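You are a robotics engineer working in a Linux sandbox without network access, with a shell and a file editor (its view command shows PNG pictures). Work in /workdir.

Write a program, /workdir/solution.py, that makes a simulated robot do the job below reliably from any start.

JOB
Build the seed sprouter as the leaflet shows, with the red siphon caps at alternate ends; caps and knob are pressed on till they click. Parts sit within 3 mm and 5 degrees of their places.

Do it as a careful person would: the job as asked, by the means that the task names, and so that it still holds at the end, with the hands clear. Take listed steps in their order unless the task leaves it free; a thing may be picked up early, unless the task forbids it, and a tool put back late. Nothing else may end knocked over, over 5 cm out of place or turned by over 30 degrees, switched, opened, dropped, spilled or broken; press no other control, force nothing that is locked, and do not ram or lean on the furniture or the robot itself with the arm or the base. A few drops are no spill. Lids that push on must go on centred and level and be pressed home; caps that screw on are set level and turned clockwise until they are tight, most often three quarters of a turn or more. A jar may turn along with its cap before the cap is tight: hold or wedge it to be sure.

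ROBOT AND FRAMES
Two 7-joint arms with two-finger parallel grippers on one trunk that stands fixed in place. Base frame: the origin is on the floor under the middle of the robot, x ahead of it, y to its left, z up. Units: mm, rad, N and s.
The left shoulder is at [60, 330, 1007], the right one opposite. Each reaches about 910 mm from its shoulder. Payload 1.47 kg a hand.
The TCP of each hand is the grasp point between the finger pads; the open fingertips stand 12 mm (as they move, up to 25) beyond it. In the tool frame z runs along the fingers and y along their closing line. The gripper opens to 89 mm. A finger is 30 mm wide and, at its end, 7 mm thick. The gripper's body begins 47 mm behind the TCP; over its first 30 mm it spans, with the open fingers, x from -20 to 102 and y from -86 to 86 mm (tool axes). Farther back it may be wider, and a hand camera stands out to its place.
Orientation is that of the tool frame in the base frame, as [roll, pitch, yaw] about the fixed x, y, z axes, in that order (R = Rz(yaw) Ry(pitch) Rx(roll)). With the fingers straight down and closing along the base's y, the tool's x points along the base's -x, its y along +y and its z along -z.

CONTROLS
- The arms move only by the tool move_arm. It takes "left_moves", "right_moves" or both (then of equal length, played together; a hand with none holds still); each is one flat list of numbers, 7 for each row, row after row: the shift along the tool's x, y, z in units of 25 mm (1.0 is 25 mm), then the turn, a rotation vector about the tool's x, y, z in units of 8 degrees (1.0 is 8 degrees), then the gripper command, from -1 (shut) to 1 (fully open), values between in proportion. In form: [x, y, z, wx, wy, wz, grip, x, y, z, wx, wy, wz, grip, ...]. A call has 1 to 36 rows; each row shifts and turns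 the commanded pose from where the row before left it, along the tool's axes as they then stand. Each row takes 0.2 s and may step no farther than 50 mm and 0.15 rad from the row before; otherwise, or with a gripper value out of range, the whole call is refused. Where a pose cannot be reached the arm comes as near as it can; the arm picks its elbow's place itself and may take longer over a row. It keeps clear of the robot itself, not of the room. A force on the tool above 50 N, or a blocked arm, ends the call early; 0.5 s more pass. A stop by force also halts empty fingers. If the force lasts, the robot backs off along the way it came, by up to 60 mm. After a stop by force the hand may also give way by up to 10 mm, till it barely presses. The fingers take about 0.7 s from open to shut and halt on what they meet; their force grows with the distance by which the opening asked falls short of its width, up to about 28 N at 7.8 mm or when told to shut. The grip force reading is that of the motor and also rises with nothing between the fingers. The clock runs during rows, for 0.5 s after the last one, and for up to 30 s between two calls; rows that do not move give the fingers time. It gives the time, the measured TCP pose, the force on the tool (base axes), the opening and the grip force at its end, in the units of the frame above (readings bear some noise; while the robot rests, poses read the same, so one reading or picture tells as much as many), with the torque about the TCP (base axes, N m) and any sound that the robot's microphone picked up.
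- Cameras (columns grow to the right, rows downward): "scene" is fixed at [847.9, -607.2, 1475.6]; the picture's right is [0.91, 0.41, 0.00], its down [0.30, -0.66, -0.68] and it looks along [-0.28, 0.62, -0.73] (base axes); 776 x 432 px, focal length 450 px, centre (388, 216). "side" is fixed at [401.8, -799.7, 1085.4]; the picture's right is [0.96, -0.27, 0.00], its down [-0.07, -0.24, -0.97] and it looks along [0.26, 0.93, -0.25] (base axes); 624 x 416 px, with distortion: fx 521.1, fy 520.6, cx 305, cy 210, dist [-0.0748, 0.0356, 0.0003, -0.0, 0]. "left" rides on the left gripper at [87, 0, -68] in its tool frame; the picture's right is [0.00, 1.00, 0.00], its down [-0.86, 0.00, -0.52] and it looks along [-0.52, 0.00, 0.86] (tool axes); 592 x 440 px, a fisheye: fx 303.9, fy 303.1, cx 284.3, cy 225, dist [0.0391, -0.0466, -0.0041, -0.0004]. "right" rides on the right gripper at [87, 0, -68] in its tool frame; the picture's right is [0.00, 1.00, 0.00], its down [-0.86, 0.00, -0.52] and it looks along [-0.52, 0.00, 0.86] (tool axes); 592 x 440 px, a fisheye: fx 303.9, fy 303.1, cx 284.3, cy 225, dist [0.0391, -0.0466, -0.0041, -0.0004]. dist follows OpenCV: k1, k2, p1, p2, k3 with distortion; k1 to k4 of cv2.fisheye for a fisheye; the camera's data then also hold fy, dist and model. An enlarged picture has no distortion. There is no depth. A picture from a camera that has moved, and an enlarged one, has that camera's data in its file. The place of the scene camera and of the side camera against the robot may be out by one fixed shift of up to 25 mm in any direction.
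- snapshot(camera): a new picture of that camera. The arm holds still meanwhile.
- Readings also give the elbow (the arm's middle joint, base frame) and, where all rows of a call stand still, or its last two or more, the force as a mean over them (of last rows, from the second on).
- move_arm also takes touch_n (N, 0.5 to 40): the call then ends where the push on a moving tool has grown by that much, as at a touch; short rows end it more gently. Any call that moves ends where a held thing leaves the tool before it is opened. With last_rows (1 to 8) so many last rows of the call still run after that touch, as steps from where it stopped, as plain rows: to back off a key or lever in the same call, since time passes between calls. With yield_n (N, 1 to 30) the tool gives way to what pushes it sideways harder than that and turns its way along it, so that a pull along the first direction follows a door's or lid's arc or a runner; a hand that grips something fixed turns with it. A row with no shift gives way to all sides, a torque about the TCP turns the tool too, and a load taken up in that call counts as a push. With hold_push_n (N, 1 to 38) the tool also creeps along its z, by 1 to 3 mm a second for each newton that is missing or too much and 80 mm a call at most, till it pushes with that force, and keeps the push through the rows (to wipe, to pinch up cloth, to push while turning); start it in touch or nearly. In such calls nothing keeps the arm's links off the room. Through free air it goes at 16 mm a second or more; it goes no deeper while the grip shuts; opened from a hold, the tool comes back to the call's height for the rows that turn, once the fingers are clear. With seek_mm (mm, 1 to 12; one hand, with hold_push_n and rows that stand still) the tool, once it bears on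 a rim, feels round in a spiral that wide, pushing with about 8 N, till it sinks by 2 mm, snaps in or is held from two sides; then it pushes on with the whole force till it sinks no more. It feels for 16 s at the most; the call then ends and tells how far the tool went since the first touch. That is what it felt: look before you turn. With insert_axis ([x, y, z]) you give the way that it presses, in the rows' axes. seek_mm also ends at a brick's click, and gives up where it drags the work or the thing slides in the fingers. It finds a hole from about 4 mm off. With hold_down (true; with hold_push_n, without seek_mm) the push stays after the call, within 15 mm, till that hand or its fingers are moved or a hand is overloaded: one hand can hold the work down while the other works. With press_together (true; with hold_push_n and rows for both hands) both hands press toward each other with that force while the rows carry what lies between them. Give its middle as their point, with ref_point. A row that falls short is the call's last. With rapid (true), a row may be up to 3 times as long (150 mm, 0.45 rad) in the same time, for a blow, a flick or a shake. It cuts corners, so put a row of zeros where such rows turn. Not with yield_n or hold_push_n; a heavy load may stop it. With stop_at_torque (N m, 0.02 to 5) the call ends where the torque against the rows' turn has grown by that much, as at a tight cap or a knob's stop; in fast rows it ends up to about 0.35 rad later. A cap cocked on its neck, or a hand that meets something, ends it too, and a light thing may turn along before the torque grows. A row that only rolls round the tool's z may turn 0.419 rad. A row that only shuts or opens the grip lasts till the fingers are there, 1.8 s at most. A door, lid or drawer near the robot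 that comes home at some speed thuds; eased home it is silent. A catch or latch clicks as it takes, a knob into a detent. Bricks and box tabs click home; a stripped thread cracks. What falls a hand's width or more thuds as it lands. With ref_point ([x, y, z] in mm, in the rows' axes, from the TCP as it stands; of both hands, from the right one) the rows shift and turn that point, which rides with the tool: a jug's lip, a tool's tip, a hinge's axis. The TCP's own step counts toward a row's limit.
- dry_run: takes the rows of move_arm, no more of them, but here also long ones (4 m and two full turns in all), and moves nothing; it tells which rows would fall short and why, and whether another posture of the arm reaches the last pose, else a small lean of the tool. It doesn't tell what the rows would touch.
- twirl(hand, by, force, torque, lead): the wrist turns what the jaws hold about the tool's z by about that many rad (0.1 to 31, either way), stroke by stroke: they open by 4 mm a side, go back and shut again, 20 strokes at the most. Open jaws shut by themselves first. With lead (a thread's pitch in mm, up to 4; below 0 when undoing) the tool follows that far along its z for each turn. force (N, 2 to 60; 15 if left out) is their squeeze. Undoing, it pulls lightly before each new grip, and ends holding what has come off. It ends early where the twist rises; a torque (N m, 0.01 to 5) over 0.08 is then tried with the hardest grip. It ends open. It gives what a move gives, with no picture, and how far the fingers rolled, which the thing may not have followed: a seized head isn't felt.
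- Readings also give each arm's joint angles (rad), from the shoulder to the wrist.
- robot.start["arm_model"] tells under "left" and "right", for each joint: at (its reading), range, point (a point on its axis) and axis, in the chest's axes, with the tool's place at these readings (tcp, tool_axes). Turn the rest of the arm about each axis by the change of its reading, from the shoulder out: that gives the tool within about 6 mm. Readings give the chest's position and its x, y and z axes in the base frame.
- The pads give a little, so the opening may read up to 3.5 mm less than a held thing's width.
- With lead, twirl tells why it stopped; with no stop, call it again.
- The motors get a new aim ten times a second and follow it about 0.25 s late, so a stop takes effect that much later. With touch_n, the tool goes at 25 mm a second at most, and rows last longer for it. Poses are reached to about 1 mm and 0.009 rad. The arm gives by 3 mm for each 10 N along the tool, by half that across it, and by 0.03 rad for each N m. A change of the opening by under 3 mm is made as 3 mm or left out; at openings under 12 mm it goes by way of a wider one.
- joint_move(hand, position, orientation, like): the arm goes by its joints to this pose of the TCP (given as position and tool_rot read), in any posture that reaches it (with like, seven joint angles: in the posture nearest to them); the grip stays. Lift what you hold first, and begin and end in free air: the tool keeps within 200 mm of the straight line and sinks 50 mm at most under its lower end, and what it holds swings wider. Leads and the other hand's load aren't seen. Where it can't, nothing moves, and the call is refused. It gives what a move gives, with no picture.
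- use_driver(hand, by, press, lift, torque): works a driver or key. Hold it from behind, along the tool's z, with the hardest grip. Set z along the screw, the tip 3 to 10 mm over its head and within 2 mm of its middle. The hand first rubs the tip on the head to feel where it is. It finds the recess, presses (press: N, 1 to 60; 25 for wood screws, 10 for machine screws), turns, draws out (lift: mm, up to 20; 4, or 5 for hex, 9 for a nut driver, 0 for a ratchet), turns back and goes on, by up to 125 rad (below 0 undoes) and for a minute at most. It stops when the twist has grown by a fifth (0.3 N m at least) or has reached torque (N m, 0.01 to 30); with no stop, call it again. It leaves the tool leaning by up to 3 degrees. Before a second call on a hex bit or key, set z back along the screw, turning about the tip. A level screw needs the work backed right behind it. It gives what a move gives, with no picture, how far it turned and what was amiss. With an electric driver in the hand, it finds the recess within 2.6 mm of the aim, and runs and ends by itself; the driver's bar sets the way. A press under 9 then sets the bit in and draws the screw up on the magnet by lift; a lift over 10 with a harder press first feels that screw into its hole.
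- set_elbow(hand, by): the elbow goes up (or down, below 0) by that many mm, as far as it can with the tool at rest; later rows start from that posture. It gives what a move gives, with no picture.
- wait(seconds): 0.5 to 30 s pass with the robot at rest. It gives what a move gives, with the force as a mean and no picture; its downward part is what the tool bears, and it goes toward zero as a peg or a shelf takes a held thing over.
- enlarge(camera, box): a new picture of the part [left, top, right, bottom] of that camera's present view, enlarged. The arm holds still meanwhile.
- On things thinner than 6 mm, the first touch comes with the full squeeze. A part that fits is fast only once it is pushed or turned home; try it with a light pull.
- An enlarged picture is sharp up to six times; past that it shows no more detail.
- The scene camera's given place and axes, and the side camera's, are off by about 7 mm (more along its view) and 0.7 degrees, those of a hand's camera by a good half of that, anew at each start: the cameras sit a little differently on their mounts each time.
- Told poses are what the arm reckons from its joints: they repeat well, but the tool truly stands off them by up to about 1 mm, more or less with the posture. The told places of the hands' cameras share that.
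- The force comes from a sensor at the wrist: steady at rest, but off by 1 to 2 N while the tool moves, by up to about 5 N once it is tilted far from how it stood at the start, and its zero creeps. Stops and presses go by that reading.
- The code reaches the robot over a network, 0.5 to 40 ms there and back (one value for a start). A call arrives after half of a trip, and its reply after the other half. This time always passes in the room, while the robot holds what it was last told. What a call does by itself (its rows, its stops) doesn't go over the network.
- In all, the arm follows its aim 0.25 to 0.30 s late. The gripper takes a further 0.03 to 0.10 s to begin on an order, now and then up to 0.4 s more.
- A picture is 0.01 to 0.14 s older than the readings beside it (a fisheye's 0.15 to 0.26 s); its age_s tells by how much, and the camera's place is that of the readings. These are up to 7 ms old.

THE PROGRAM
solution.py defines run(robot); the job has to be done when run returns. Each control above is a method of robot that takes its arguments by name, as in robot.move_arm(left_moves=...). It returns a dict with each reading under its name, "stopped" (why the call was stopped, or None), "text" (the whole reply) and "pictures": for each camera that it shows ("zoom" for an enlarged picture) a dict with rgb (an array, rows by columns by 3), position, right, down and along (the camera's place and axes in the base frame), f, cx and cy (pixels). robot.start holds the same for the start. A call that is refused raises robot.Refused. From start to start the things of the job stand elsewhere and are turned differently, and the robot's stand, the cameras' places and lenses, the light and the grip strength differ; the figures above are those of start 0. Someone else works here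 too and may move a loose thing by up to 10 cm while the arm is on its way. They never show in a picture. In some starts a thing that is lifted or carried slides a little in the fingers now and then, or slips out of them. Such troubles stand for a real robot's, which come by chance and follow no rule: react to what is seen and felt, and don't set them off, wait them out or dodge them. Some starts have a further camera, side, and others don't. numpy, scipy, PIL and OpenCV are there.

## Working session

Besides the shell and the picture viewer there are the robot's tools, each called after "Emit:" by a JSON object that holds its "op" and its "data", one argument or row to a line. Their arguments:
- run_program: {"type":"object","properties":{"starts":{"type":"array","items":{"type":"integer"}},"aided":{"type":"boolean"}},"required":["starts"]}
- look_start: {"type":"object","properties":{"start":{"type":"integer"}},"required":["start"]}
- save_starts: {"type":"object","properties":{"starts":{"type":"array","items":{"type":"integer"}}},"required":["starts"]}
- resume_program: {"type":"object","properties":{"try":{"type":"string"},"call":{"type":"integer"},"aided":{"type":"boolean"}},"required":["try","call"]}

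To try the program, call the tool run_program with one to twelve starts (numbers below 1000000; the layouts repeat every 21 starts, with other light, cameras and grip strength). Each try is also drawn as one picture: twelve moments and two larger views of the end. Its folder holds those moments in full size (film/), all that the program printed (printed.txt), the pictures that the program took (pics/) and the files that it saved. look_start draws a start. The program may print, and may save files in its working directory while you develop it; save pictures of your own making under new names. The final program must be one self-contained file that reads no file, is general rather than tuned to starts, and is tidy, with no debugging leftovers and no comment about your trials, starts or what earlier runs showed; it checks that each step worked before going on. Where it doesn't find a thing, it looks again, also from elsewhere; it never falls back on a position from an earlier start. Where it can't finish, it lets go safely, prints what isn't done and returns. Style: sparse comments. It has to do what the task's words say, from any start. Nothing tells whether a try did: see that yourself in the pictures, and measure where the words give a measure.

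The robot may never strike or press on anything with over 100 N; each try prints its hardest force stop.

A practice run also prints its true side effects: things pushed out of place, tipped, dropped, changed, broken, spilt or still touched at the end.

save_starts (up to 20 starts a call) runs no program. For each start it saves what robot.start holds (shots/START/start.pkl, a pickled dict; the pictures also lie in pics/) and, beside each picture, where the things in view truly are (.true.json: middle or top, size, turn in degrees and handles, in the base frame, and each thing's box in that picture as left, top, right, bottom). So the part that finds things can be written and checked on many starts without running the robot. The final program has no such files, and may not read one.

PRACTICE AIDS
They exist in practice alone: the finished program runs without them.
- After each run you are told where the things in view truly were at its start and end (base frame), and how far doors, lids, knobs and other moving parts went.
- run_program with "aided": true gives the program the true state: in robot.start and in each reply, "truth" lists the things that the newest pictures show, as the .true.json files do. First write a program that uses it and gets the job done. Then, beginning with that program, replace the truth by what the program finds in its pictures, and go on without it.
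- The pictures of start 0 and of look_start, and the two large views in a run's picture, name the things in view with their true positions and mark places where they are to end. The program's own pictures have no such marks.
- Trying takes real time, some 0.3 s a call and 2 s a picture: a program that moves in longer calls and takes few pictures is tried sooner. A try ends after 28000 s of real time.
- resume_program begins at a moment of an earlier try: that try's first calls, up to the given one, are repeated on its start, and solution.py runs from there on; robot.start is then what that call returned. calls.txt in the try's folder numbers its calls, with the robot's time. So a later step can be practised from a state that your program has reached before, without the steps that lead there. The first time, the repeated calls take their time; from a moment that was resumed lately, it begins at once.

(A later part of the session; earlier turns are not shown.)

```bash
cd /workdir/dev; diff /tmp/dev_bak1/f_plan.py f_plan.py; diff /tmp/dev_bak1/d_survey.py d_survey.py | head -220; cat survey_test.py plan_test.py slides.py /tmp/sub.py /tmp/stackhist.py
```

```text
15,27d14
<     @property
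<     def centre(self):
<         return apply(self.pose, self.shape.middle)
< 
<     @property
<     def toppled(self):
<         return tilt_of(self.pose) > 45
< 
<     @property
<     def floor(self):
<         """The height of what the part rests on."""
<         return self.centre[2] - self.shape.half[0 if 45 < tilt_of(self.pose) < 135 else 2]
< 
31c18
<     x, y, z, yaw, room = grip
---
>     x, y, z, yaw, room, _ = grip
58,60c45,47
<         self.holders = []
<         self.stack = []
<         self.top = None
---
>         self.holders, self.cloth = [], np.zeros((0, 2))
>         self.stack, self.top = [], None
>         self.divided = False
85a73
>         walls += [((0, 0, 19.5), (1.5, 45, 12))] * self.divided
108c96,100
<         return strain ** 2 + 2 * ramp(room, 12, 0) ** 2 + 0.02 * abs(arm.twist(T) - 3) if room > 1 else np.inf
---
>         if room < 1:
>             return np.inf
>         under = np.abs((self.cloth - apply(T, UP * TIP)[:2]) @ rot(UP * yaw_of(T @ pose(R=hand_down(0))))[:2, :2])
>         snag = (under < (PAD + 4, opening_for(shape) / 2 + 10)).all(1).sum() / 25
>         return strain ** 2 + 2 * ramp(room, 12, 0) ** 2 + 0.02 * abs(arm.twist(T) - 3) + snag
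116c108
<             cost = abs(lean) / (5 if shape is LID else 25) + (abs(grip[1]) < 40) * abs(grip[1]) / 30
---
>             cost = abs(lean) / (5 if shape is LID else 25) + grip[-1]
172c164
<         parts = [part for part in self.loose if part.shape is shape]
---
>         parts = [part for part in self.loose if part.shape.kind is shape]
209c201
<         places, fixed, apart = self.free_places(shape, [0] if shape.round else np.radians([0, 45, 90, 135]), part)
---
>         places, fixed, apart = self.free_places(shape, np.arange(0, TURN / len(shape.turns) - 0.01, TURN / 8), part)
222,224c214
<         places = self.resting_places(part, arms, 8)
<         if part.shape is TRAY:
<             places += [T @ flat(0, 0, 0, np.pi) for T in places]
---
>         places = self.resting_places(part, arms, 14)
232,241c222,229
<         shape, obstacles, height = part.shape, self.obstacles(part), part.centre[2] - part.floor
<         heading = np.degrees(np.arctan2(part.pose[1, 2], part.pose[0, 2]))
<         places = [T[:3, 3] + shape.middle for T in self.resting_places(part, arms, 10)]
<         best = np.inf, None
<         for arm, (first, last) in itertools.product(arms, ((47, -28), (-28, 47), (0, 0), (24, 24))):
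<             yaws = range(0, 360, 15) if tilt_of(part.pose) > 135 else [heading + 180 * (first < last)]
<             takes = [tool_round(part.centre, height, yaw + 180 * turn, first) for yaw in yaws for turn in {0, first == last}]
<             costs = [self.effort(arm, A, shape, 45, obstacles) + 6 * (first == last) for A in takes]
<             if min(costs) >= best[0]:
<                 continue
---
>         shape, obstacles = part.shape, self.obstacles(part)
>         centre, inverted = apply(part.pose, shape.middle), len(shape.turns) > 1
>         places = [T[:3, 3] + shape.middle for T in self.resting_places(Part(shape.kind, part.pose), arms, 8)]
>         best = 8, None
>         for arm, (first, last) in itertools.product(arms, ((47, -28), (-28, 47))):
>             yaws = range(0, 360, 15) if inverted else [np.degrees(yaw_of(part.pose)) + 180 * (first < last)]
>             takes = [tool_round(centre, shape.half[2], yaw, first) for yaw in yaws]
>             costs = [self.effort(arm, A, shape, 45, obstacles) for A in takes]
243,244c231,232
<             for centre, yaw in itertools.product(places, range(0, 360, 30)):
<                 B = pose(centre, hand_down(yaw, last)) @ pose(-apply(inv(A), part.centre))
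---
>             for place, yaw in itertools.product(places if min(costs) < best[0] else [], range(0, 360, 30)):
>                 B = pose(place, hand_down(yaw, last)) @ pose(-apply(inv(A), centre))
246c234
<                 ends = [B, tool_round(centre, shape.half[0], yaw, first)] if len(yaws) > 1 else [B]
---
>                 ends = [B, tool_round(place, shape.half[0], yaw, first)] if inverted else [B]
250,251d237
<         if not best[1]:
<             raise Trouble(f"the {shape.name} lies where it can't be set upright")
78,79c78,79
< def fit_container(views, shape, guess, boxes=()):
<     """Fits a basin, tray, tank or lid that may be leaning off the board's edge."""
---
> def fit_leaning(views, shape, guess, boxes=()):
>     """Fits a part that may be leaning off the board's edge or on something."""
98a99,105
> def find_cloth(views, board):
>     """The cells off the board that a checked cloth covers."""
>     checks = (colour_map(views, "pink", board[2, 3] + 20) > 0.4) & ~footprint(board, BOARD.half, 10)
>     checks &= cv2.blur(checks.astype(np.float32), (35, 35)) > 0.12
>     return cv2.morphologyEx(checks.astype(np.uint8), cv2.MORPH_CLOSE, cv2.getStructuringElement(cv2.MORPH_ELLIPSE, (19, 19))) > 0
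> 
> 
103c110
<     for rgb, trust in plan_views(views, z, boxes):
---
>     for rgb, trust in plan_views(views, z + 4, boxes):
114c121,122
<     return [flat(*xy, z - shape.height / 2) for xy in places]
---
>     return [flat(*xy, z + 4 - shape.height / 2) for xy in places]
> 
115a124,133
> def seek(views, shape, z, free, boxes, count):
>     """Fits of a shape to the things of its colour and size that rest at about a height."""
>     if shape.round:
>         return [Fit(views, shape, T, spread(8, 10, 1, 1), (10, 8, 4, 3), boxes) for T in blobs(views, shape, z, boxes, free)]
>     if shape is DIVIDER:
>         guesses = rectangles(colour_map(views, "white", z + 24, boxes) * free, (2.5, 44), 14, z, count + 1, 0.15, 1, 0.8)
>         return [Fit(views, shape, T, spread(6, 2, 2, 5), (6, 4, 3), boxes) for T in guesses]
>     image = colour_map(views, shape.colour, z + 0.6 * shape.height, boxes) * free
>     guesses = rectangles(image, shape.half[:2], min(16, shape.half[0]), z, count + 1, 0.35, 1 + (shape is not FLAT_DIVIDER))
>     return [fit_leaning(views, shape, T, boxes) for T in guesses]
117,118c135,137
< def find_parts(views, board, wanted, stack):
<     """Rough poses of loose parts, as {shape: [pose, ...]} with the likeliest first."""
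---
> 
> def find_parts(views, board, cloth, wanted, stack):
>     """Fits of the loose parts on the board and the table, the likeliest of each kind first."""
121,124c140,143
<     behind = footprint(board @ pose((BOARD.half[0] + 115, 0, 0)), (100, 200))
<     free = ~behind & ~footprint(*stack, 6) if stack else ~behind
<     on_board = footprint(board, BOARD.half, -3)
<     found = {shape: [] for shape in (BASIN, TRAY, TANK, LID, DIVIDER, CAP, KNOB)}
---
>     free = ~footprint(board @ pose((BOARD.half[0] + 115, 0, 0)), (100, 200))
>     if stack:
>         free &= ~footprint(*stack, 6)
>     found = []
126c145
<     def keep(shape, fits, least):
---
>     def keep(fits, least):
128,130c147,150
<             apart = all(np.linalg.norm(fit.pose[:2, 3] - T[:2, 3]) > 12 for T in found[shape])
<             if fit.score > least and apart and len(found[shape]) < wanted[shape] + 3 * (shape.half[0] < 20):
<                 found[shape].append(fit.pose)
---
>             others = [other for other in found if other.shape.kind is fit.shape.kind]
>             apart = all(np.linalg.norm(fit.pose[:2, 3] - other.pose[:2, 3]) > 12 for other in others)
>             if fit.score > least and apart and len(others) < wanted[fit.shape.kind] + 3 * (fit.shape.half[0] < 20):
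>                 found.append(fit)
133,143c153,160
<         image = colour_map(views, shape.colour, z + 22, boxes) * free
<         guesses = rectangles(image, shape.half[:2], 16, z, wanted[shape], 0.4)
<         keep(shape, [fit_container(views, shape, T, boxes) for T in guesses], 0.2)
<     guesses = rectangles(colour_map(views, "white", z + 12, boxes) * free * on_board, LID.half[:2], 16, z, 3, 0.3)
<     pairs = [(fit_container(views, BASIN, T, boxes), fit_container(views, LID, T, boxes)) for T in guesses]
<     keep(BASIN, [basin for basin, lid in pairs if basin.score > lid.score], 0.3)
<     keep(LID, [lid for basin, lid in pairs if basin.score <= lid.score], 0.3)
<     for shape in (BASIN, TRAY, TANK, LID):
<         for T in found[shape]:
<             free &= ~footprint(T, shape.half, 5)
<             boxes.append(shape.box(T, 4))
---
>         keep(seek(views, shape, z, free, boxes, wanted[shape]) if wanted[shape] else [], 0.2)
>     white = colour_map(views, "white", z + 12, boxes) * free * footprint(board, BOARD.half, -3)
>     keep([max((fit_leaning(views, shape, T, boxes) for shape in (BASIN, LID)), key=lambda fit: fit.score)
>           for T in rectangles(white, LID.half[:2], 16, z, 3, 0.3)], 0.3)
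>     for fit in found:
>         boxes.append(fit.shape.box(fit.pose, 4 * (fit.shape is not LID)))
>     bare = free & ~np.any([footprint(fit.pose, fit.shape.half, 5) for fit in found], 0)
>     open_top = free & ~np.any([footprint(fit.pose, fit.shape.half, 5) for fit in found if fit.shape is not LID], 0)
145,150c162,165
<         image = colour_map(views, "white", z + DIVIDER.height, boxes) * free * footprint(board, BOARD.half, -25)
<         guesses = rectangles(image, (2.5, 44), 14, z, wanted[DIVIDER] + 1, 0.15, 1, 0.8)
<         keep(DIVIDER, [Fit(views, DIVIDER, T, spread(6, 2, 2, 5), (6, 4, 3), boxes) for T in guesses], 0.25)
<     for shape in (CAP, KNOB):
<         guesses = blobs(views, shape, z + 4, boxes, free) if wanted[shape] else []
<         keep(shape, [Fit(views, shape, T, spread(8, 10, 1, 1), (10, 8, 4, 3), boxes) for T in guesses], 0.1)
---
>         keep([*seek(views, DIVIDER, z, bare & footprint(board, BOARD.half, -25), boxes, wanted[DIVIDER]),
>               *seek(views, FLAT_DIVIDER, z, bare & footprint(board, BOARD.half, -3), boxes, 1)], 0.25)
>     for shape, region in ((CAP, open_top & ~cloth), (KNOB, open_top)):
>         keep(seek(views, shape, z, region, boxes, 1) if wanted[shape] else [], 0.1)
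154c169
< def fit_round(view, shape, last, ground, doubt, boxes, side_known):
---
> def fit_round(view, kind, xy, ground, doubt, boxes):
156,169c171,181
<     x, y, _ = apply(last, shape.middle)
<     axes = [np.eye(3), rot((np.pi, 0, 0)), *(rot(UP * yaw) @ rot((0, np.pi / 2, 0)) for yaw in np.arange(8) * TURN / 8)]
<     if side_known:
<         axes = [last[:3, :3] if tilt_of(last) > 45 else flat(0, 0, 0, yaw_of(last))[:3, :3]]
<     fits = []
<     for R in axes:
<         lying = abs(R[2, 2]) < 0.7
<         frame = pose((x, y, ground + shape.half[0 if lying else 2]))
<         guess = frame @ pose(R=R) @ pose(-shape.middle)
<         trust = spread(8, doubt, 3, 5 if side_known else 20) if lying else spread(8, doubt, 0.5, 0.5)
<         trust = seen_from(inv(frame) @ guess, trust) + np.diag([0, 0, 0, 0, 0, 1e4])
<         fits.append(Fit([view], shape, guess, trust, CLOSE, boxes))
<     if len(fits) > 1: note("sides", np.array([f.score * 100 for f in fits]), np.array([f.merit for f in fits]))  #dbg
<     return max(fits, key=lambda fit: fit.score + 0.08 * (fit is fits[0]))
---
>     upright, inverted, lying = kind.ways
>     fits = [Fit([view], shape, flat(*xy, ground), spread(8, doubt, 0.5, 0.5), CLOSE, boxes) for shape in (upright, inverted)]
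>     turns = np.linspace(0, TURN, 16, endpoint=False)
>     circle = np.c_[np.cos(turns), np.sin(turns), 0 * turns]
>     hole, rim = (np.median(view.sample(view.project(apply(fits[1].pose, circle * r + UP * kind.height))[None], 1).max(2))
>                  for r in (2, 0.55 * kind.half[0] + 2))
>     sides = [Fit([view], lying, flat(*xy, ground, yaw), spread(8, doubt, 2, 15), CLOSE, boxes, tries=30) for yaw in turns]
>     note("sides", hole / rim, np.array([f.merit for f in fits]), max(f.merit for f in sides))  #dbg
>     if max(fit.merit for fit in sides) > max(fit.merit for fit in fits):
>         return max(sides, key=lambda fit: fit.merit)
>     return fits[int(hole < 0.65 * rim)]
exec(open('/workdir/dev/t.py').read())
import time
def tp(t):
    return np.array(t['centre'])
runs=sorted(sum([glob.glob('/workdir/runs/'+a) for a in sys.argv[2:]],[]))
for run in runs[int(sys.argv[1])::2]:
    L=pickle.load(open(run+'/log.pkl','rb'))
    arms,S=surveys(L)
    done=set()
    for j,(k,V,truth) in enumerate(S):
        if j==0:
            first=[v for v in V]; B=find_board(V[:2])
        else:
            if len(V)<5: continue
        b=[t for t in truth if t['name']=='drip basin']
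        st=[t for t in truth if t['name'] in NM and j and b and np.linalg.norm(tp(t)[:2]-tp(b[0])[:2])<60 and abs(b[0]['centre'][0]-580)<25]
        key=len(st),tuple(sorted(tuple(t['centre']) for t in truth if t['name'] in NM and t not in st))
        if key in done: continue
        done.add(key)
        box=None
        if st:
            top=max(t['foot_top_z'][1] for t in st); box=(flat(*b[0]['centre'][:2],(756+top)/2,np.radians(b[0]['yaw'])),np.array([68,48,(top-756)/2]))
        loose=[t for t in truth if t['name'] in NM and t not in st]
        wanted=Counter(NM[t['name']] for t in loose)
        t0=time.time(); F=find_parts(V,B,wanted,box); bad=[]; worst=0
        for t in loose:
            sh=NM[t['name']]
            Ts=[getattr(T,'pose',T) for T in F[sh]]
            e=[np.linalg.norm((apply(T,sh.middle)-t['centre'])[:2]) for T in Ts]
            if not e or min(e)>6 or np.argmin(e)>=wanted[sh]: bad.append('%s %s tilt %d: %s'%(sh.name,t['centre'],t['tilt'],np.round(e)))
            else: worst=max(worst,min(e))
        print(run[-11:],k,[a.calibrated for a in arms.values()],'board z %.1f'%B[2,3],'worst %.1f'%worst,'%.0fs'%(time.time()-t0),bad,flush=True)
exec(open('/workdir/dev/t.py').read())
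import time
class R: pass
LAY={**pickle.load(open('/workdir/dev/layouts0.pkl','rb')),**pickle.load(open('/workdir/dev/layouts1.pkl','rb'))}
for n in sorted(LAY):
    if sys.argv[1:] and str(n) not in sys.argv[1:]: continue
    B,parts,start=LAY[n]
    r=R(); r.start=start
    arms=[Arm(r,'right'),Arm(r,'left')]
    S=Scene(); S.board=B; S.loose=[Part(SH[k],T) for k,T in parts]
    S.holders=[(at_height(p.pose,S.ground+4),np.array([6,38,4.])) for p in S.loose if p.shape is DIVIDER]
    basin=[p for p in S.loose if p.shape is BASIN][0]
    t0=time.time()
    site,near=S.building_site(basin,arms)
    out='%2d %s y%.0f %.0fs'%(n,site[:2,3].round(),np.degrees(yaw_of(site)),time.time()-t0)
    def do(p,targets,relay=True):
        global out
        c,pl=S.plan(p,targets,arms)
        if relay and c>REGRASP:
            pls=S.handier_places(p,targets,arms,c)
            if pls:
                out+=' <%.1f'%c; q=do(p,pls,False); out+='>'
                if q is not None: p.pose=q
                return do(p,targets,False)
        if not pl: out+=' NOPLAN(%s)'%p.shape.name; return None
        arm,G,P,Q=pl
        out+=' %s%s%.0f'%(p.shape.name.split()[-1][0].upper(),arm.name[0],180-tilt_of(G))+('(%.1f)'%c if c>1.5 else '')
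        arm.opening=arm.gap=opening_for(p.shape)
        try:
            arm.aim=arm.home; S.route(arm,raised(P@G,40))
            arm.aim=raised(P@G,40); arm.load,arm.held=p,inv(G); S.route(arm,raised(Q@G,40))
        except Trouble: out+='!route%d'%(arm.load is not None)
        arm.load=None
        return Q
    for p in near:
        q=do(p,S.resting_places(p,arms,keep_off=[BASIN.box(site)]),False); p.pose=p.pose if q is None else q
    out+=' |'
    S.top=do(basin,[site]); S.loose.remove(basin); S.stack=[BASIN]
    for sh in ORDER:
        p=S.nearest(sh)[0]; seats=S.seats(sh)
        Q=do(p,seats); S.loose.remove(p)
        if sh in (TRAY,TANK,LID): S.stack.append(sh); S.top=seats[0] if Q is None else Q
    print(out,'%.0fs'%(time.time()-t0),flush=True)
exec(open('/workdir/dev/t.py').read())
NM={'drip basin':BASIN,'seed tray':TRAY,'water tank':TANK,'sprouter lid':LID,'divider':DIVIDER,'siphon cap':CAP,'lid knob':KNOB}
for run in sorted(sum([glob.glob('/workdir/runs/'+a) for a in sys.argv[1:]],[])):
    L=pickle.load(open(run+'/log.pkl','rb'))
    out=[]
    for n in L['notes']:
        w=n.split()
        if len(w)>2 and w[1]=='take': name=' '.join(w[2:-5]); h=w[-5]
        if len(w)>2 and w[1]=='gripped':
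            k=int(w[0])-1; ref=None; last=None
            while k<len(L['calls']):
                r=L['calls'][k][2]
                if h+'_position' in r:
                    T=pose(r[h+'_position'],Rotation.from_euler('xyz',r[h+'_tool_rot']).as_matrix())
                    gap=r[h+'_finger_gap']
                    if ref is not None and gap>ref[2]+4: break
                    c=[t for t in r.get('truth',[]) if NM.get(t['name']) is SH[name]]
                    if c:
                        t=min(c,key=lambda t:np.linalg.norm(np.array(t['centre'])-T[:3,3]) if ref is None else np.linalg.norm(apply(inv(T),t['centre'])-ref[0]))
                        p=apply(inv(T),t['centre'])
                        if ref is None: 
                            if np.linalg.norm(p)<90: ref=(p,t['tilt'],gap); last=p
                        elif np.linalg.norm(p-last)>2.6 and np.linalg.norm(p-last)<35:
                            out.append('%d %s d=%s tilt %d F%.0f'%(k+1,name,(p-last).round(),t['tilt'],np.linalg.norm(r[h+'_contact_force']))); last=p
                    if ref is not None and gap<ref[2]-1.5: out.append('%d %s LOST z=%.0f %s'%(k+1,name,T[2,3],r.get('heard'))); break
                k+=1
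    print(run[-11:],'; '.join(out)[:600])
def sub(f,a,b):
    f='/workdir/dev/'+f
    s=open(f).read(); assert s.count(a)==1,(f,a,s.count(a)); open(f,'w').write(s.replace(a,b))
exec(open('/workdir/dev/t.py').read())
for run in sys.argv[1:]:
    L=load(run); last=None
    notes={}
    for n in L['notes']:
        w=n.split()
        if len(w)>1 and w[1] in('touch','pressed','put'): notes[int(w[0])]=n
    print('==',run)
    for k,(name,kw,r) in enumerate(L['calls']):
        T=r.get('truth') or []
        b=[t for t in T if t['name']=='drip basin']
        if b:
            c=np.array(b[0]['centre'][:2])
            st=sorted([t for t in T if t['name'] in('drip basin','seed tray','water tank','sprouter lid') and np.linalg.norm(np.array(t['centre'][:2])-c)<8 and t.get('tilt',0)<2 and round((t['foot_top_z'][0]-758))%33 in (31,32,0,1)],key=lambda t:t['centre'][2])
            s=' '.join('(%d,%d,%d)'%(*t['centre'][:2],t['yaw']%180) for t in st)
            if s!=last and k>30: print(k+1,s); last=s
        if k+1 in notes: print('      ',notes[k+1][:110])
```

```bash
cd /workdir; ls runs | tail -40; cat runs/013_start14/notes.txt | grep -v ' move ' | cut -c1-190 | head -190
```

```text
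002_start1
003_start1
004_start1
005_start1
006_start0
006_start14
006_start4
007_start1
007_start2
008_start1
008_start3
008_start4
008_start5
008_start6
008_start7
009_start10
009_start11
009_start12
009_start13
009_start15
009_start16
009_start17
009_start18
009_start19
009_start6
009_start8
009_start9
013_start14
013_start16
013_start9
2 unwind right [-0.2 -0.5 0.1 -0.1 0.1 -0.1] [0.0 0.0 0.0 0.0 0.0 0.0 0.0] None
6 fingers left 0.85 [3.0 1.6 -0.2 -0.0 0.1 0.1]
11 fingers right 0.86 [-5.4 0.5 6.8 -0.2 0.0 0.2]
25 survey [674.0 170.7 737.4] {drip basin: ([592.0 180.0 757.0]), seed tray: ([739.0 339.0 755.0] [609.0 338.0 756.0] [760.0 591.0 752.0]), water tank: ([587.0 514.0 756.0]), lid: ([733.0 3.
27 sides [73.2 74.2 32.7 26.6 34.3 47.5 46.8 42.2 25.6 32.4] [44.8 29.6 15.8 11.5 17.5 22.8 20.2 17.2 14.4 17.7]
27 refit siphon cap 0.73 33 [546.8 15.5 757.2] [0.8 -0.7 -0.2 -0.1 0.2 -0.1] <0>
27 take siphon cap left 0.05 [546.9 15.5 785.4]
29 refit siphon cap 0.00 33 [546.9 15.5 753.4] [0.0 -0.0 -3.8 -0.0 -0.0 0.0] <1>
29 TROUBLE the siphon cap is not where it was seen
32 unwind left [0.2 0.2 -0.1 0.2 -0.2 -0.1] [0.0 0.0 0.0 0.0 0.0 0.0 0.0] None
47 survey [674.0 170.7 737.4] {drip basin: ([592.0 180.0 757.0]), seed tray: ([739.0 339.0 755.0] [609.0 339.0 757.0] [760.0 591.0 753.0]), water tank: ([587.0 514.0 757.0]), lid: ([734.0 3.
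49 sides [65.8 66.0 32.7 34.0 25.3 45.0 47.9 29.5 26.0 33.8] [41.5 27.3 16.2 16.9 11.8 21.3 22.6 15.0 13.2 19.4]
49 refit siphon cap 0.66 34 [638.3 18.8 757.3] [0.5 -0.7 0.8 -0.1 0.4 -0.0] <2>
49 take siphon cap left 0.11 [638.3 18.8 785.5]
51 refit siphon cap 0.66 34 [638.5 18.8 757.2] [0.2 -0.0 -0.1 -0.0 -0.0 -0.0] <3>
53 felt -1.44 755.79 [0.0 -0.3 0.2]
53 refit siphon cap 0.60 34 [637.9 19.1 756.2] [-0.6 0.3 -1.1 -0.1 -0.1 -0.0] <4>
55 gripped 15.60 [0.6 -0.4 -0.2] [-0.7 -0.1 0.2 0.2 0.1 -0.1]
57 load siphon cap 0.50 25.83 30 15.60 [0.4 -0.1 -0.3 0.3 0.0 0.0] <5>
57 load siphon cap 0.53 29.84 30 15.60 [1.0 -0.1 -0.9 0.0 0.0 0.0] <6>
59 load siphon cap 0.46 25.00 30 15.60 [0.2 0.1 -0.2 0.0 0.2 0.0] <7>
59 load siphon cap 0.50 27.90 30 15.60 [0.7 0.0 -0.7 -0.0 -0.0 0.0] <8>
62 put [549.2 -89.8 756.5] [-0.3 -0.1 0.4]
66 refit drip basin 0.75 157 [592.6 179.7 756.3] [-0.3 0.2 -0.9 -0.1 0.1 0.0] <9>
66 take drip basin left 0.17 [567.5 140.6 803.5]
68 refit drip basin 0.69 131 [593.1 180.2 756.1] [-0.2 -0.7 -0.1 -0.1 -0.0 0.0] <10>
71 gripped 2.70 [-0.3 -0.1 -0.2] [-0.7 0.0 0.2 0.1 0.0 0.1]
73 load drip basin 0.62 136.33 108 2.70 [-0.8 -0.1 -0.2 -0.2 -0.1 0.0] <11>
73 load drip basin 0.62 138.68 108 2.70 [-0.8 -0.1 -0.5 -0.3 -0.1 -0.0] <12>
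75 load drip basin 0.65 144.56 108 2.70 [-0.0 0.0 -0.1 -0.1 0.0 0.0] <13>
75 load drip basin 0.65 145.04 108 2.70 [0.0 0.0 -0.3 -0.2 -0.0 -0.0] <14>
78 put [579.0 80.8 756.6] [0.5 -1.0 -0.6]
82 refit seed tray 0.70 160 [609.5 338.2 756.1] [-0.4 -0.7 -0.9 -0.4 -0.2 -0.1] <15>
82 post -0.49
82 take seed tray left 0.18 [609.6 404.8 802.2]
84 refit seed tray 0.64 156 [609.9 338.6 756.4] [-0.4 0.4 0.3 0.2 -0.1 0.1] <16>
86 gripped 2.70 [0.8 -0.7 0.1] [-0.2 0.8 0.4 -0.0 -0.3 0.1]
88 load seed tray 0.67 165.54 123 2.70 [0.3 -0.1 0.1 0.2 0.1 0.1] <17>
88 load seed tray 0.68 166.53 123 2.70 [0.3 -0.1 0.1 0.2 0.1 0.1] <18>
90 stack drip basin 0.73 120 [578.8 80.5 756.2] [-0.3 0.2 -0.4 0.0 0.0 -0.1] <19>
91 load seed tray 0.63 159.40 126 2.70 [-0.0 -0.1 -0.0 0.1 -0.0 0.0] <20>
91 load seed tray 0.63 159.76 126 2.70 [0.1 -0.1 -0.2 0.2 -0.1 0.1] <21>
96 touch seed tray [-0.1 0.4 0.2] [0.4 -0.6 0.5]
96 pressed seed tray True [-0.1 0.4 0.2] [0.4 -0.6 0.5]
96 plumb [0.0 0.0 0.0]
103 check seed tray 0.76 163 [0.2 -0.3 0.4 -0.1 -0.1 -0.1] <22>
106 refit divider 0.76 61 [733.5 -99.6 755.3] [-0.7 0.5 0.5 -0.2 0.0 -0.2] <23>
106 take divider right 8.11 [729.9 -99.8 792.7]
108 refit divider 0.80 58 [733.3 -99.8 756.0] [-0.2 0.2 0.7 0.0 0.2 -0.0] <24>
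111 gripped 3.10 [0.0 -0.1 0.2] [0.4 -0.4 -0.4 -0.1 0.2 -0.1]
113 load divider 0.56 54.09 46 2.70 [0.3 -0.1 -0.0 -0.5 -0.0 0.2] <25>
113 load divider 0.56 54.45 46 2.70 [0.3 -0.1 -0.1 -0.5 0.0 0.2] <26>
115 stack seed tray 0.77 148 [578.2 79.9 791.5] [0.5 -0.5 0.3 0.1 0.1 -0.3] <27>
116 load divider 0.52 49.74 46 2.70 [0.0 -0.0 -0.1 0.2 0.0 0.1] <28>
116 load divider 0.52 50.10 46 2.70 [0.1 -0.0 -0.2 0.2 0.1 0.1] <29>
120 touch divider [0.5 0.3 -1.8] [-0.3 0.0 0.8]
120 pressed divider True [0.5 0.3 -1.8] [-0.3 0.0 0.8]
124 check divider 0.44 48 [-0.1 -2.3 -1.2 0.1 0.1 -0.0] <30>
127 sides [60.3 66.1 34.7 39.5 44.5 43.7 19.9 24.0 28.4 21.8] [36.6 28.3 15.4 17.3 21.2 17.3 6.5 11.2 16.9 10.1]
127 refit siphon cap 0.60 34 [570.7 -27.6 756.2] [0.4 0.1 -0.5 -0.2 0.2 -0.0] <31>
127 take siphon cap left 0.10 [570.7 -27.5 784.4]
129 refit siphon cap 0.56 34 [570.4 -28.0 755.9] [-0.3 -0.5 -0.3 -0.0 -0.1 0.0] <32>
132 felt 0.05 755.97 [-0.3 -0.4 0.2]
132 refit siphon cap 0.59 34 [570.4 -28.1 756.0] [-0.0 -0.1 0.1 0.0 -0.0 -0.0] <33>
134 gripped 15.60 [0.4 -0.5 -0.1] [-0.2 0.0 0.3 -0.1 -0.2 -0.1]
136 load siphon cap 0.44 23.58 30 15.60 [-0.3 -0.1 -0.2 -0.0 -0.0 -0.0] <34>
136 load siphon cap 0.46 25.60 30 15.60 [-0.0 -0.1 -0.6 0.0 -0.3 0.0] <35>
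138 stack seed tray 0.73 122 [579.0 80.6 791.3] [-0.7 0.8 -0.2 -0.0 -0.0 0.3] <36>
139 load siphon cap 0.42 23.05 30 15.60 [0.1 0.0 -0.2 -0.1 -0.2 -0.0] <37>
139 load siphon cap 0.44 24.65 30 15.60 [0.4 0.0 -0.5 -0.1 -0.3 0.0] <38>
143 touch siphon cap [0.8 -0.3 0.5] [-0.1 -0.2 0.4]
148 HEARD snap
149 pressed siphon cap True [0.6 -0.2 -0.4] [0.2 0.0 -0.2]
153 check siphon cap 0.56 34 [0.2 -0.4 -0.2 -0.1 -0.2 0.1] <39>
155 refit seed tray 0.72 155 [740.1 338.8 756.1] [-0.4 -0.8 0.8 -0.6 -0.2 -0.1] <40>
155 post -0.51
155 take seed tray left 0.01 [693.5 368.7 802.4]
157 refit seed tray 0.71 124 [740.2 339.0 756.3] [-0.2 0.1 0.1 0.2 -0.1 0.1] <41>
160 gripped 2.70 [0.7 -0.2 -0.3] [0.3 0.3 0.3 0.0 0.1 0.0]
162 load seed tray 0.66 120.07 89 2.70 [0.2 -0.0 0.1 0.0 0.1 0.0] <42>
162 load seed tray 0.65 118.23 89 2.70 [0.1 0.1 0.4 -0.1 0.2 -0.0] <43>
164 stack seed tray 0.67 168 [579.3 80.7 791.1] [-0.1 0.3 -0.2 -0.0 -0.0 0.0] <44>
165 load seed tray 0.73 132.60 89 2.70 [-0.1 -0.0 0.0 0.0 -0.1 -0.1] <45>
165 load seed tray 0.73 133.40 89 2.70 [-0.1 -0.0 0.1 -0.0 -0.0 -0.1] <46>
171 touch seed tray [0.6 0.2 0.0] [-0.4 -0.6 0.6]
171 pressed seed tray True [0.6 0.2 0.0] [-0.4 -0.6 0.6]
171 plumb [-0.6 -0.3 0.0]
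178 check seed tray 0.70 162 [0.0 0.7 0.3 0.0 -0.0 0.1] <47>
181 refit divider 0.79 58 [733.4 -144.8 755.3] [-1.1 0.6 0.7 -0.7 1.3 -0.0] <48>
181 take divider right 8.09 [729.9 -144.9 792.7]
183 refit divider 0.76 61 [733.6 -144.6 756.0] [0.2 -0.1 0.7 0.0 -0.2 0.0] <49>
186 gripped 2.70 [-0.2 -0.5 0.3] [-0.4 -0.6 0.3 -0.4 -0.3 -0.1]
188 load divider 0.56 53.46 46 2.70 [-0.1 -0.1 -0.1 -0.4 -0.0 0.2] <50>
188 load divider 0.55 51.76 48 2.70 [-0.0 0.2 -0.1 -0.6 0.0 -0.3] <51>
190 stack seed tray 0.77 148 [577.5 80.1 824.3] [-0.4 1.2 0.2 0.0 -0.1 -0.1] <52>
191 load divider 0.53 50.98 46 2.70 [0.0 -0.0 -0.1 0.2 -0.0 0.1] <53>
191 load divider 0.53 51.08 46 2.70 [0.1 -0.0 -0.1 0.2 0.0 0.1] <54>
196 touch divider [0.5 -0.1 -1.7] [-0.5 0.1 0.8]
196 pressed divider True [0.5 -0.1 -1.7] [-0.5 0.1 0.8]
200 check divider 0.46 46 [-0.3 -2.5 -0.9 0.0 -0.0 0.1] <55>
203 refit siphon cap 0.61 34 [549.2 -89.6 756.4] [-0.1 0.2 -0.0 0.0 -0.1 0.0] <56>
203 take siphon cap left 0.15 [549.2 -89.5 784.6]
205 refit siphon cap 0.61 34 [549.1 -89.9 756.2] [0.0 -0.3 -0.2 0.1 -0.1 -0.0] <57>
208 felt -0.33 755.89 [-0.3 -0.2 0.6]
208 refit siphon cap 0.59 34 [549.1 -89.9 756.2] [-0.0 0.0 -0.1 0.0 -0.0 -0.0] <58>
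210 gripped 15.60 [0.2 -0.4 -0.4] [0.1 -0.2 0.3 0.2 0.2 -0.2]
212 load siphon cap 0.43 23.30 30 15.60 [0.7 0.0 -0.1 -0.1 0.1 -0.0] <59>
212 load siphon cap 0.46 26.00 30 15.60 [1.3 -0.0 -0.7 -0.0 -0.1 0.0] <60>
214 stack seed tray 0.65 141 [578.5 80.8 824.3] [0.8 -1.0 0.1 -0.0 -0.0 0.3] <61>
215 load siphon cap 0.43 23.82 30 15.60 [0.1 -0.0 -0.2 0.3 -0.1 0.0] <62>
215 load siphon cap 0.45 25.40 30 15.60 [0.5 -0.1 -0.6 0.3 -0.3 0.0] <63>
220 touch siphon cap [0.3 0.1 0.5] [0.2 -0.2 0.5]
225 HEARD snap
226 pressed siphon cap True [-0.3 0.0 -0.8] [-0.1 -0.3 0.1]
230 check siphon cap 0.50 34 [0.1 -0.8 -0.3 0.0 0.1 0.0] <64>
232 refit seed tray 0.74 138 [760.8 590.7 754.5] [-1.3 -0.5 1.4 -0.8 0.0 -0.1] <65>
232 post 0.81
234 refit seed tray 0.75 138 [760.5 590.9 753.9] [0.5 0.1 -0.5 0.1 -0.2 0.1] <66>
234 take seed tray left 13.37 [718.1 650.8 792.7]
236 refit seed tray 0.65 129 [760.8 591.4 754.8] [0.1 -0.4 0.9 -0.3 0.0 -0.1] <67>
239 gripped 2.70 [-0.1 -0.4 -0.2] [-0.1 0.6 0.2 0.1 0.1 -0.0]
241 load seed tray 0.60 147.42 124 2.70 [0.1 -0.2 0.1 0.3 0.0 0.1] <68>
241 load seed tray 0.60 148.66 124 2.70 [-0.0 -0.2 0.3 0.2 0.0 0.1] <69>
243 load seed tray 0.66 163.69 121 2.70 [-0.1 0.1 -0.1 0.3 -0.1 -0.0] <70>
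243 load seed tray 0.66 163.82 121 2.70 [-0.0 0.0 -0.2 0.4 -0.1 -0.0] <71>
246 put [629.0 310.8 756.7] [0.4 -0.9 -0.2]
250 refit seed tray 0.72 155 [628.1 310.7 756.1] [-0.9 -0.1 -0.6 -0.3 0.3 -0.1] <72>
250 take seed tray left 0.14 [658.3 357.3 802.2]
252 refit seed tray 0.75 123 [628.7 310.7 756.4] [0.6 -0.0 0.3 -0.2 -0.1 -0.0] <73>
255 gripped 2.70 [0.3 -0.6 0.2] [-0.2 0.0 0.9 -0.0 0.1 -0.1]
257 load seed tray 0.58 107.40 90 2.70 [0.1 -0.1 0.0 0.1 -0.1 -0.0] <74>
257 load seed tray 0.58 107.37 90 2.70 [0.0 -0.1 0.1 0.1 -0.1 -0.0] <75>
259 stack seed tray 0.65 168 [578.6 81.0 824.3] [0.1 -0.1 -0.1 -0.1 0.1 -0.0] <76>
260 load seed tray 0.74 135.16 88 2.70 [0.1 0.1 0.0 -0.0 0.1 0.0] <77>
260 load seed tray 0.73 135.03 88 2.70 [0.0 0.1 0.0 -0.0 0.1 -0.0] <78>
266 touch seed tray [0.4 -0.4 -0.1] [0.6 -0.7 0.2]
266 pressed seed tray True [0.4 -0.4 -0.1] [0.6 -0.7 0.2]
266 plumb [0.2 -0.5 0.0]
270 check seed tray 0.73 151 [-0.4 0.2 0.1 -0.0 0.0 -0.1] <79>
273 refit divider 0.60 61 [733.3 -190.3 755.2] [0.2 1.0 0.8 -0.8 -0.8 0.2] <80>
273 take divider right 7.99 [729.8 -189.5 792.6]
275 refit divider 0.67 61 [733.4 -190.0 755.6] [0.3 -0.1 0.4 -0.1 -0.2 0.1] <81>
278 gripped 2.70 [-0.2 -0.1 0.0] [-0.6 0.3 -0.5 0.3 0.1 -0.2]
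280 load divider 0.57 51.12 45 2.70 [-0.8 -0.1 -0.3 -0.4 0.0 0.2] <82>
280 load divider 0.57 53.58 45 2.70 [-0.7 -0.1 -0.5 -0.3 0.2 0.2] <83>
282 stack seed tray 0.73 148 [578.4 80.2 857.3] [0.3 -0.4 -0.0 -0.1 0.1 -0.3] <84>
283 load divider 0.52 49.25 46 2.70 [0.1 -0.0 -0.2 0.2 0.0 0.1] <85>
283 load divider 0.52 50.14 46 2.70 [0.2 -0.0 -0.4 0.2 0.2 0.1] <86>
290 touch divider [0.2 0.3 -1.3] [-0.3 -0.1 1.0]
290 pressed divider True [0.2 0.3 -1.3] [-0.3 -0.1 1.0]
294 check divider 0.41 48 [-0.3 -1.8 -1.1 0.0 0.0 0.1] <87>
296 sides [70.5 67.1 31.8 33.4 32.0 38.9 30.4 43.1 32.3 31.2] [46.2 28.1 16.9 17.7 14.1 15.0 15.1 19.9 11.0 10.0]
296 refit siphon cap 0.70 34 [611.5 -111.4 757.6] [0.4 -0.5 1.3 0.0 0.2 -0.0] <88>
296 take siphon cap right 0.09 [611.5 -111.4 785.8]
298 refit siphon cap 0.69 34 [611.5 -111.3 757.1] [0.1 0.1 -0.5 0.0 -0.0 -0.0] <89>
301 felt -1.03 756.09 [-0.2 0.1 0.5]
301 refit siphon cap 0.67 34 [611.2 -111.5 756.5] [-0.3 -0.2 -0.6 0.0 -0.1 0.0] <90>
303 gripped 16.00 [-0.5 0.1 -0.2] [-0.3 0.2 0.4 0.1 0.2 0.1]
305 load siphon cap 0.52 29.08 30 16.00 [-0.3 0.0 -0.2 -0.1 0.1 -0.0] <91>
305 load siphon cap 0.54 30.92 30 16.00 [0.0 0.0 -0.5 -0.1 0.0 -0.0] <92>
307 stack seed tray 0.67 160 [578.7 80.1 857.0] [0.1 0.3 -0.2 -0.0 -0.0 0.1] <93>
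308 load siphon cap 0.38 21.54 30 16.00 [0.0 0.0 -0.0 -0.1 -0.1 -0.0] <94>
308 load siphon cap 0.38 21.87 30 16.00 [0.2 -0.0 -0.3 -0.1 -0.3 -0.0] <95>
312 touch siphon cap [0.7 -0.0 1.1] [-0.4 0.1 0.3]
318 HEARD snap
319 pressed siphon cap True [0.3 -0.0 -0.2] [-0.2 0.1 0.1]
323 check siphon cap 0.64 34 [-0.5 0.3 -0.1 0.1 0.2 0.0] <96>
326 refit water tank 0.78 160 [587.2 514.7 755.9] [0.3 -0.2 -0.6 0.1 -0.6 0.1] <97>
326 take water tank left 0.02 [600.3 579.9 802.1]
328 refit water tank 0.58 156 [588.0 514.5 756.3] [-0.0 -0.9 0.3 -0.1 0.1 0.1] <98>
331 gripped 2.70 [0.4 -0.3 -0.3] [0.1 0.1 0.3 0.2 0.0 0.4]
333 load water tank 0.52 132.90 125 2.70 [-0.0 -0.1 0.0 0.1 -0.0 -0.0] <99>
333 load water tank 0.52 132.17 124 2.70 [-0.0 -0.1 -0.0 0.1 -0.1 -0.0] <100>
335 stack seed tray 0.79 123 [578.2 80.5 857.0] [-0.4 -0.5 -0.0 -0.1 -0.0 0.8] <101>
336 load water tank 0.64 162.29 123 2.70 [-0.0 -0.0 -0.0 0.2 -0.0 0.0] <102>
336 load water tank 0.64 162.69 123 2.70 [0.0 -0.0 -0.2 0.2 -0.0 0.1] <103>
342 touch water tank [1.0 -0.3 0.3] [0.4 -0.6 0.6]
342 pressed water tank True [1.0 -0.3 0.3] [0.4 -0.6 0.6]
342 plumb [0.5 -0.0 0.0]
349 check water tank 0.74 163 [-0.6 1.1 0.4 0.2 0.1 -0.1] <104>
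351 refit lid 0.79 94 [734.2 3.3 756.8] [0.2 -0.5 -0.2 -0.6 0.9 -0.2] <105>
353 refit lid 0.79 94 [733.9 3.1 756.4] [-0.2 0.4 -0.4 -0.2 0.1 -0.0] <106>
353 take lid left 16.12 [734.5 3.3 792.8]
355 refit lid 0.71 95 [734.7 3.0 757.3] [-0.1 -0.8 0.8 0.2 -0.1 -0.1] <107>
358 felt -0.02 757.23 [0.4 -1.0 1.0]
360 gripped 8.20 [0.5 -0.8 0.2] [-0.6 0.1 0.4 -0.0 0.1 -0.2]
362 load lid 0.70 126.78 89 8.20 [-0.1 -0.2 0.2 0.0 -0.3 0.1] <108>
362 load lid 0.70 128.09 89 8.20 [-0.1 -0.2 0.3 -0.0 -0.5 0.1] <109>
364 load lid 0.64 105.91 89 8.20 [0.0 -0.1 0.1 -0.2 -0.6 -0.0] <110>
364 load lid 0.64 106.87 89 8.20 [0.1 -0.1 0.1 -0.2 -0.9 -0.0] <111>
```

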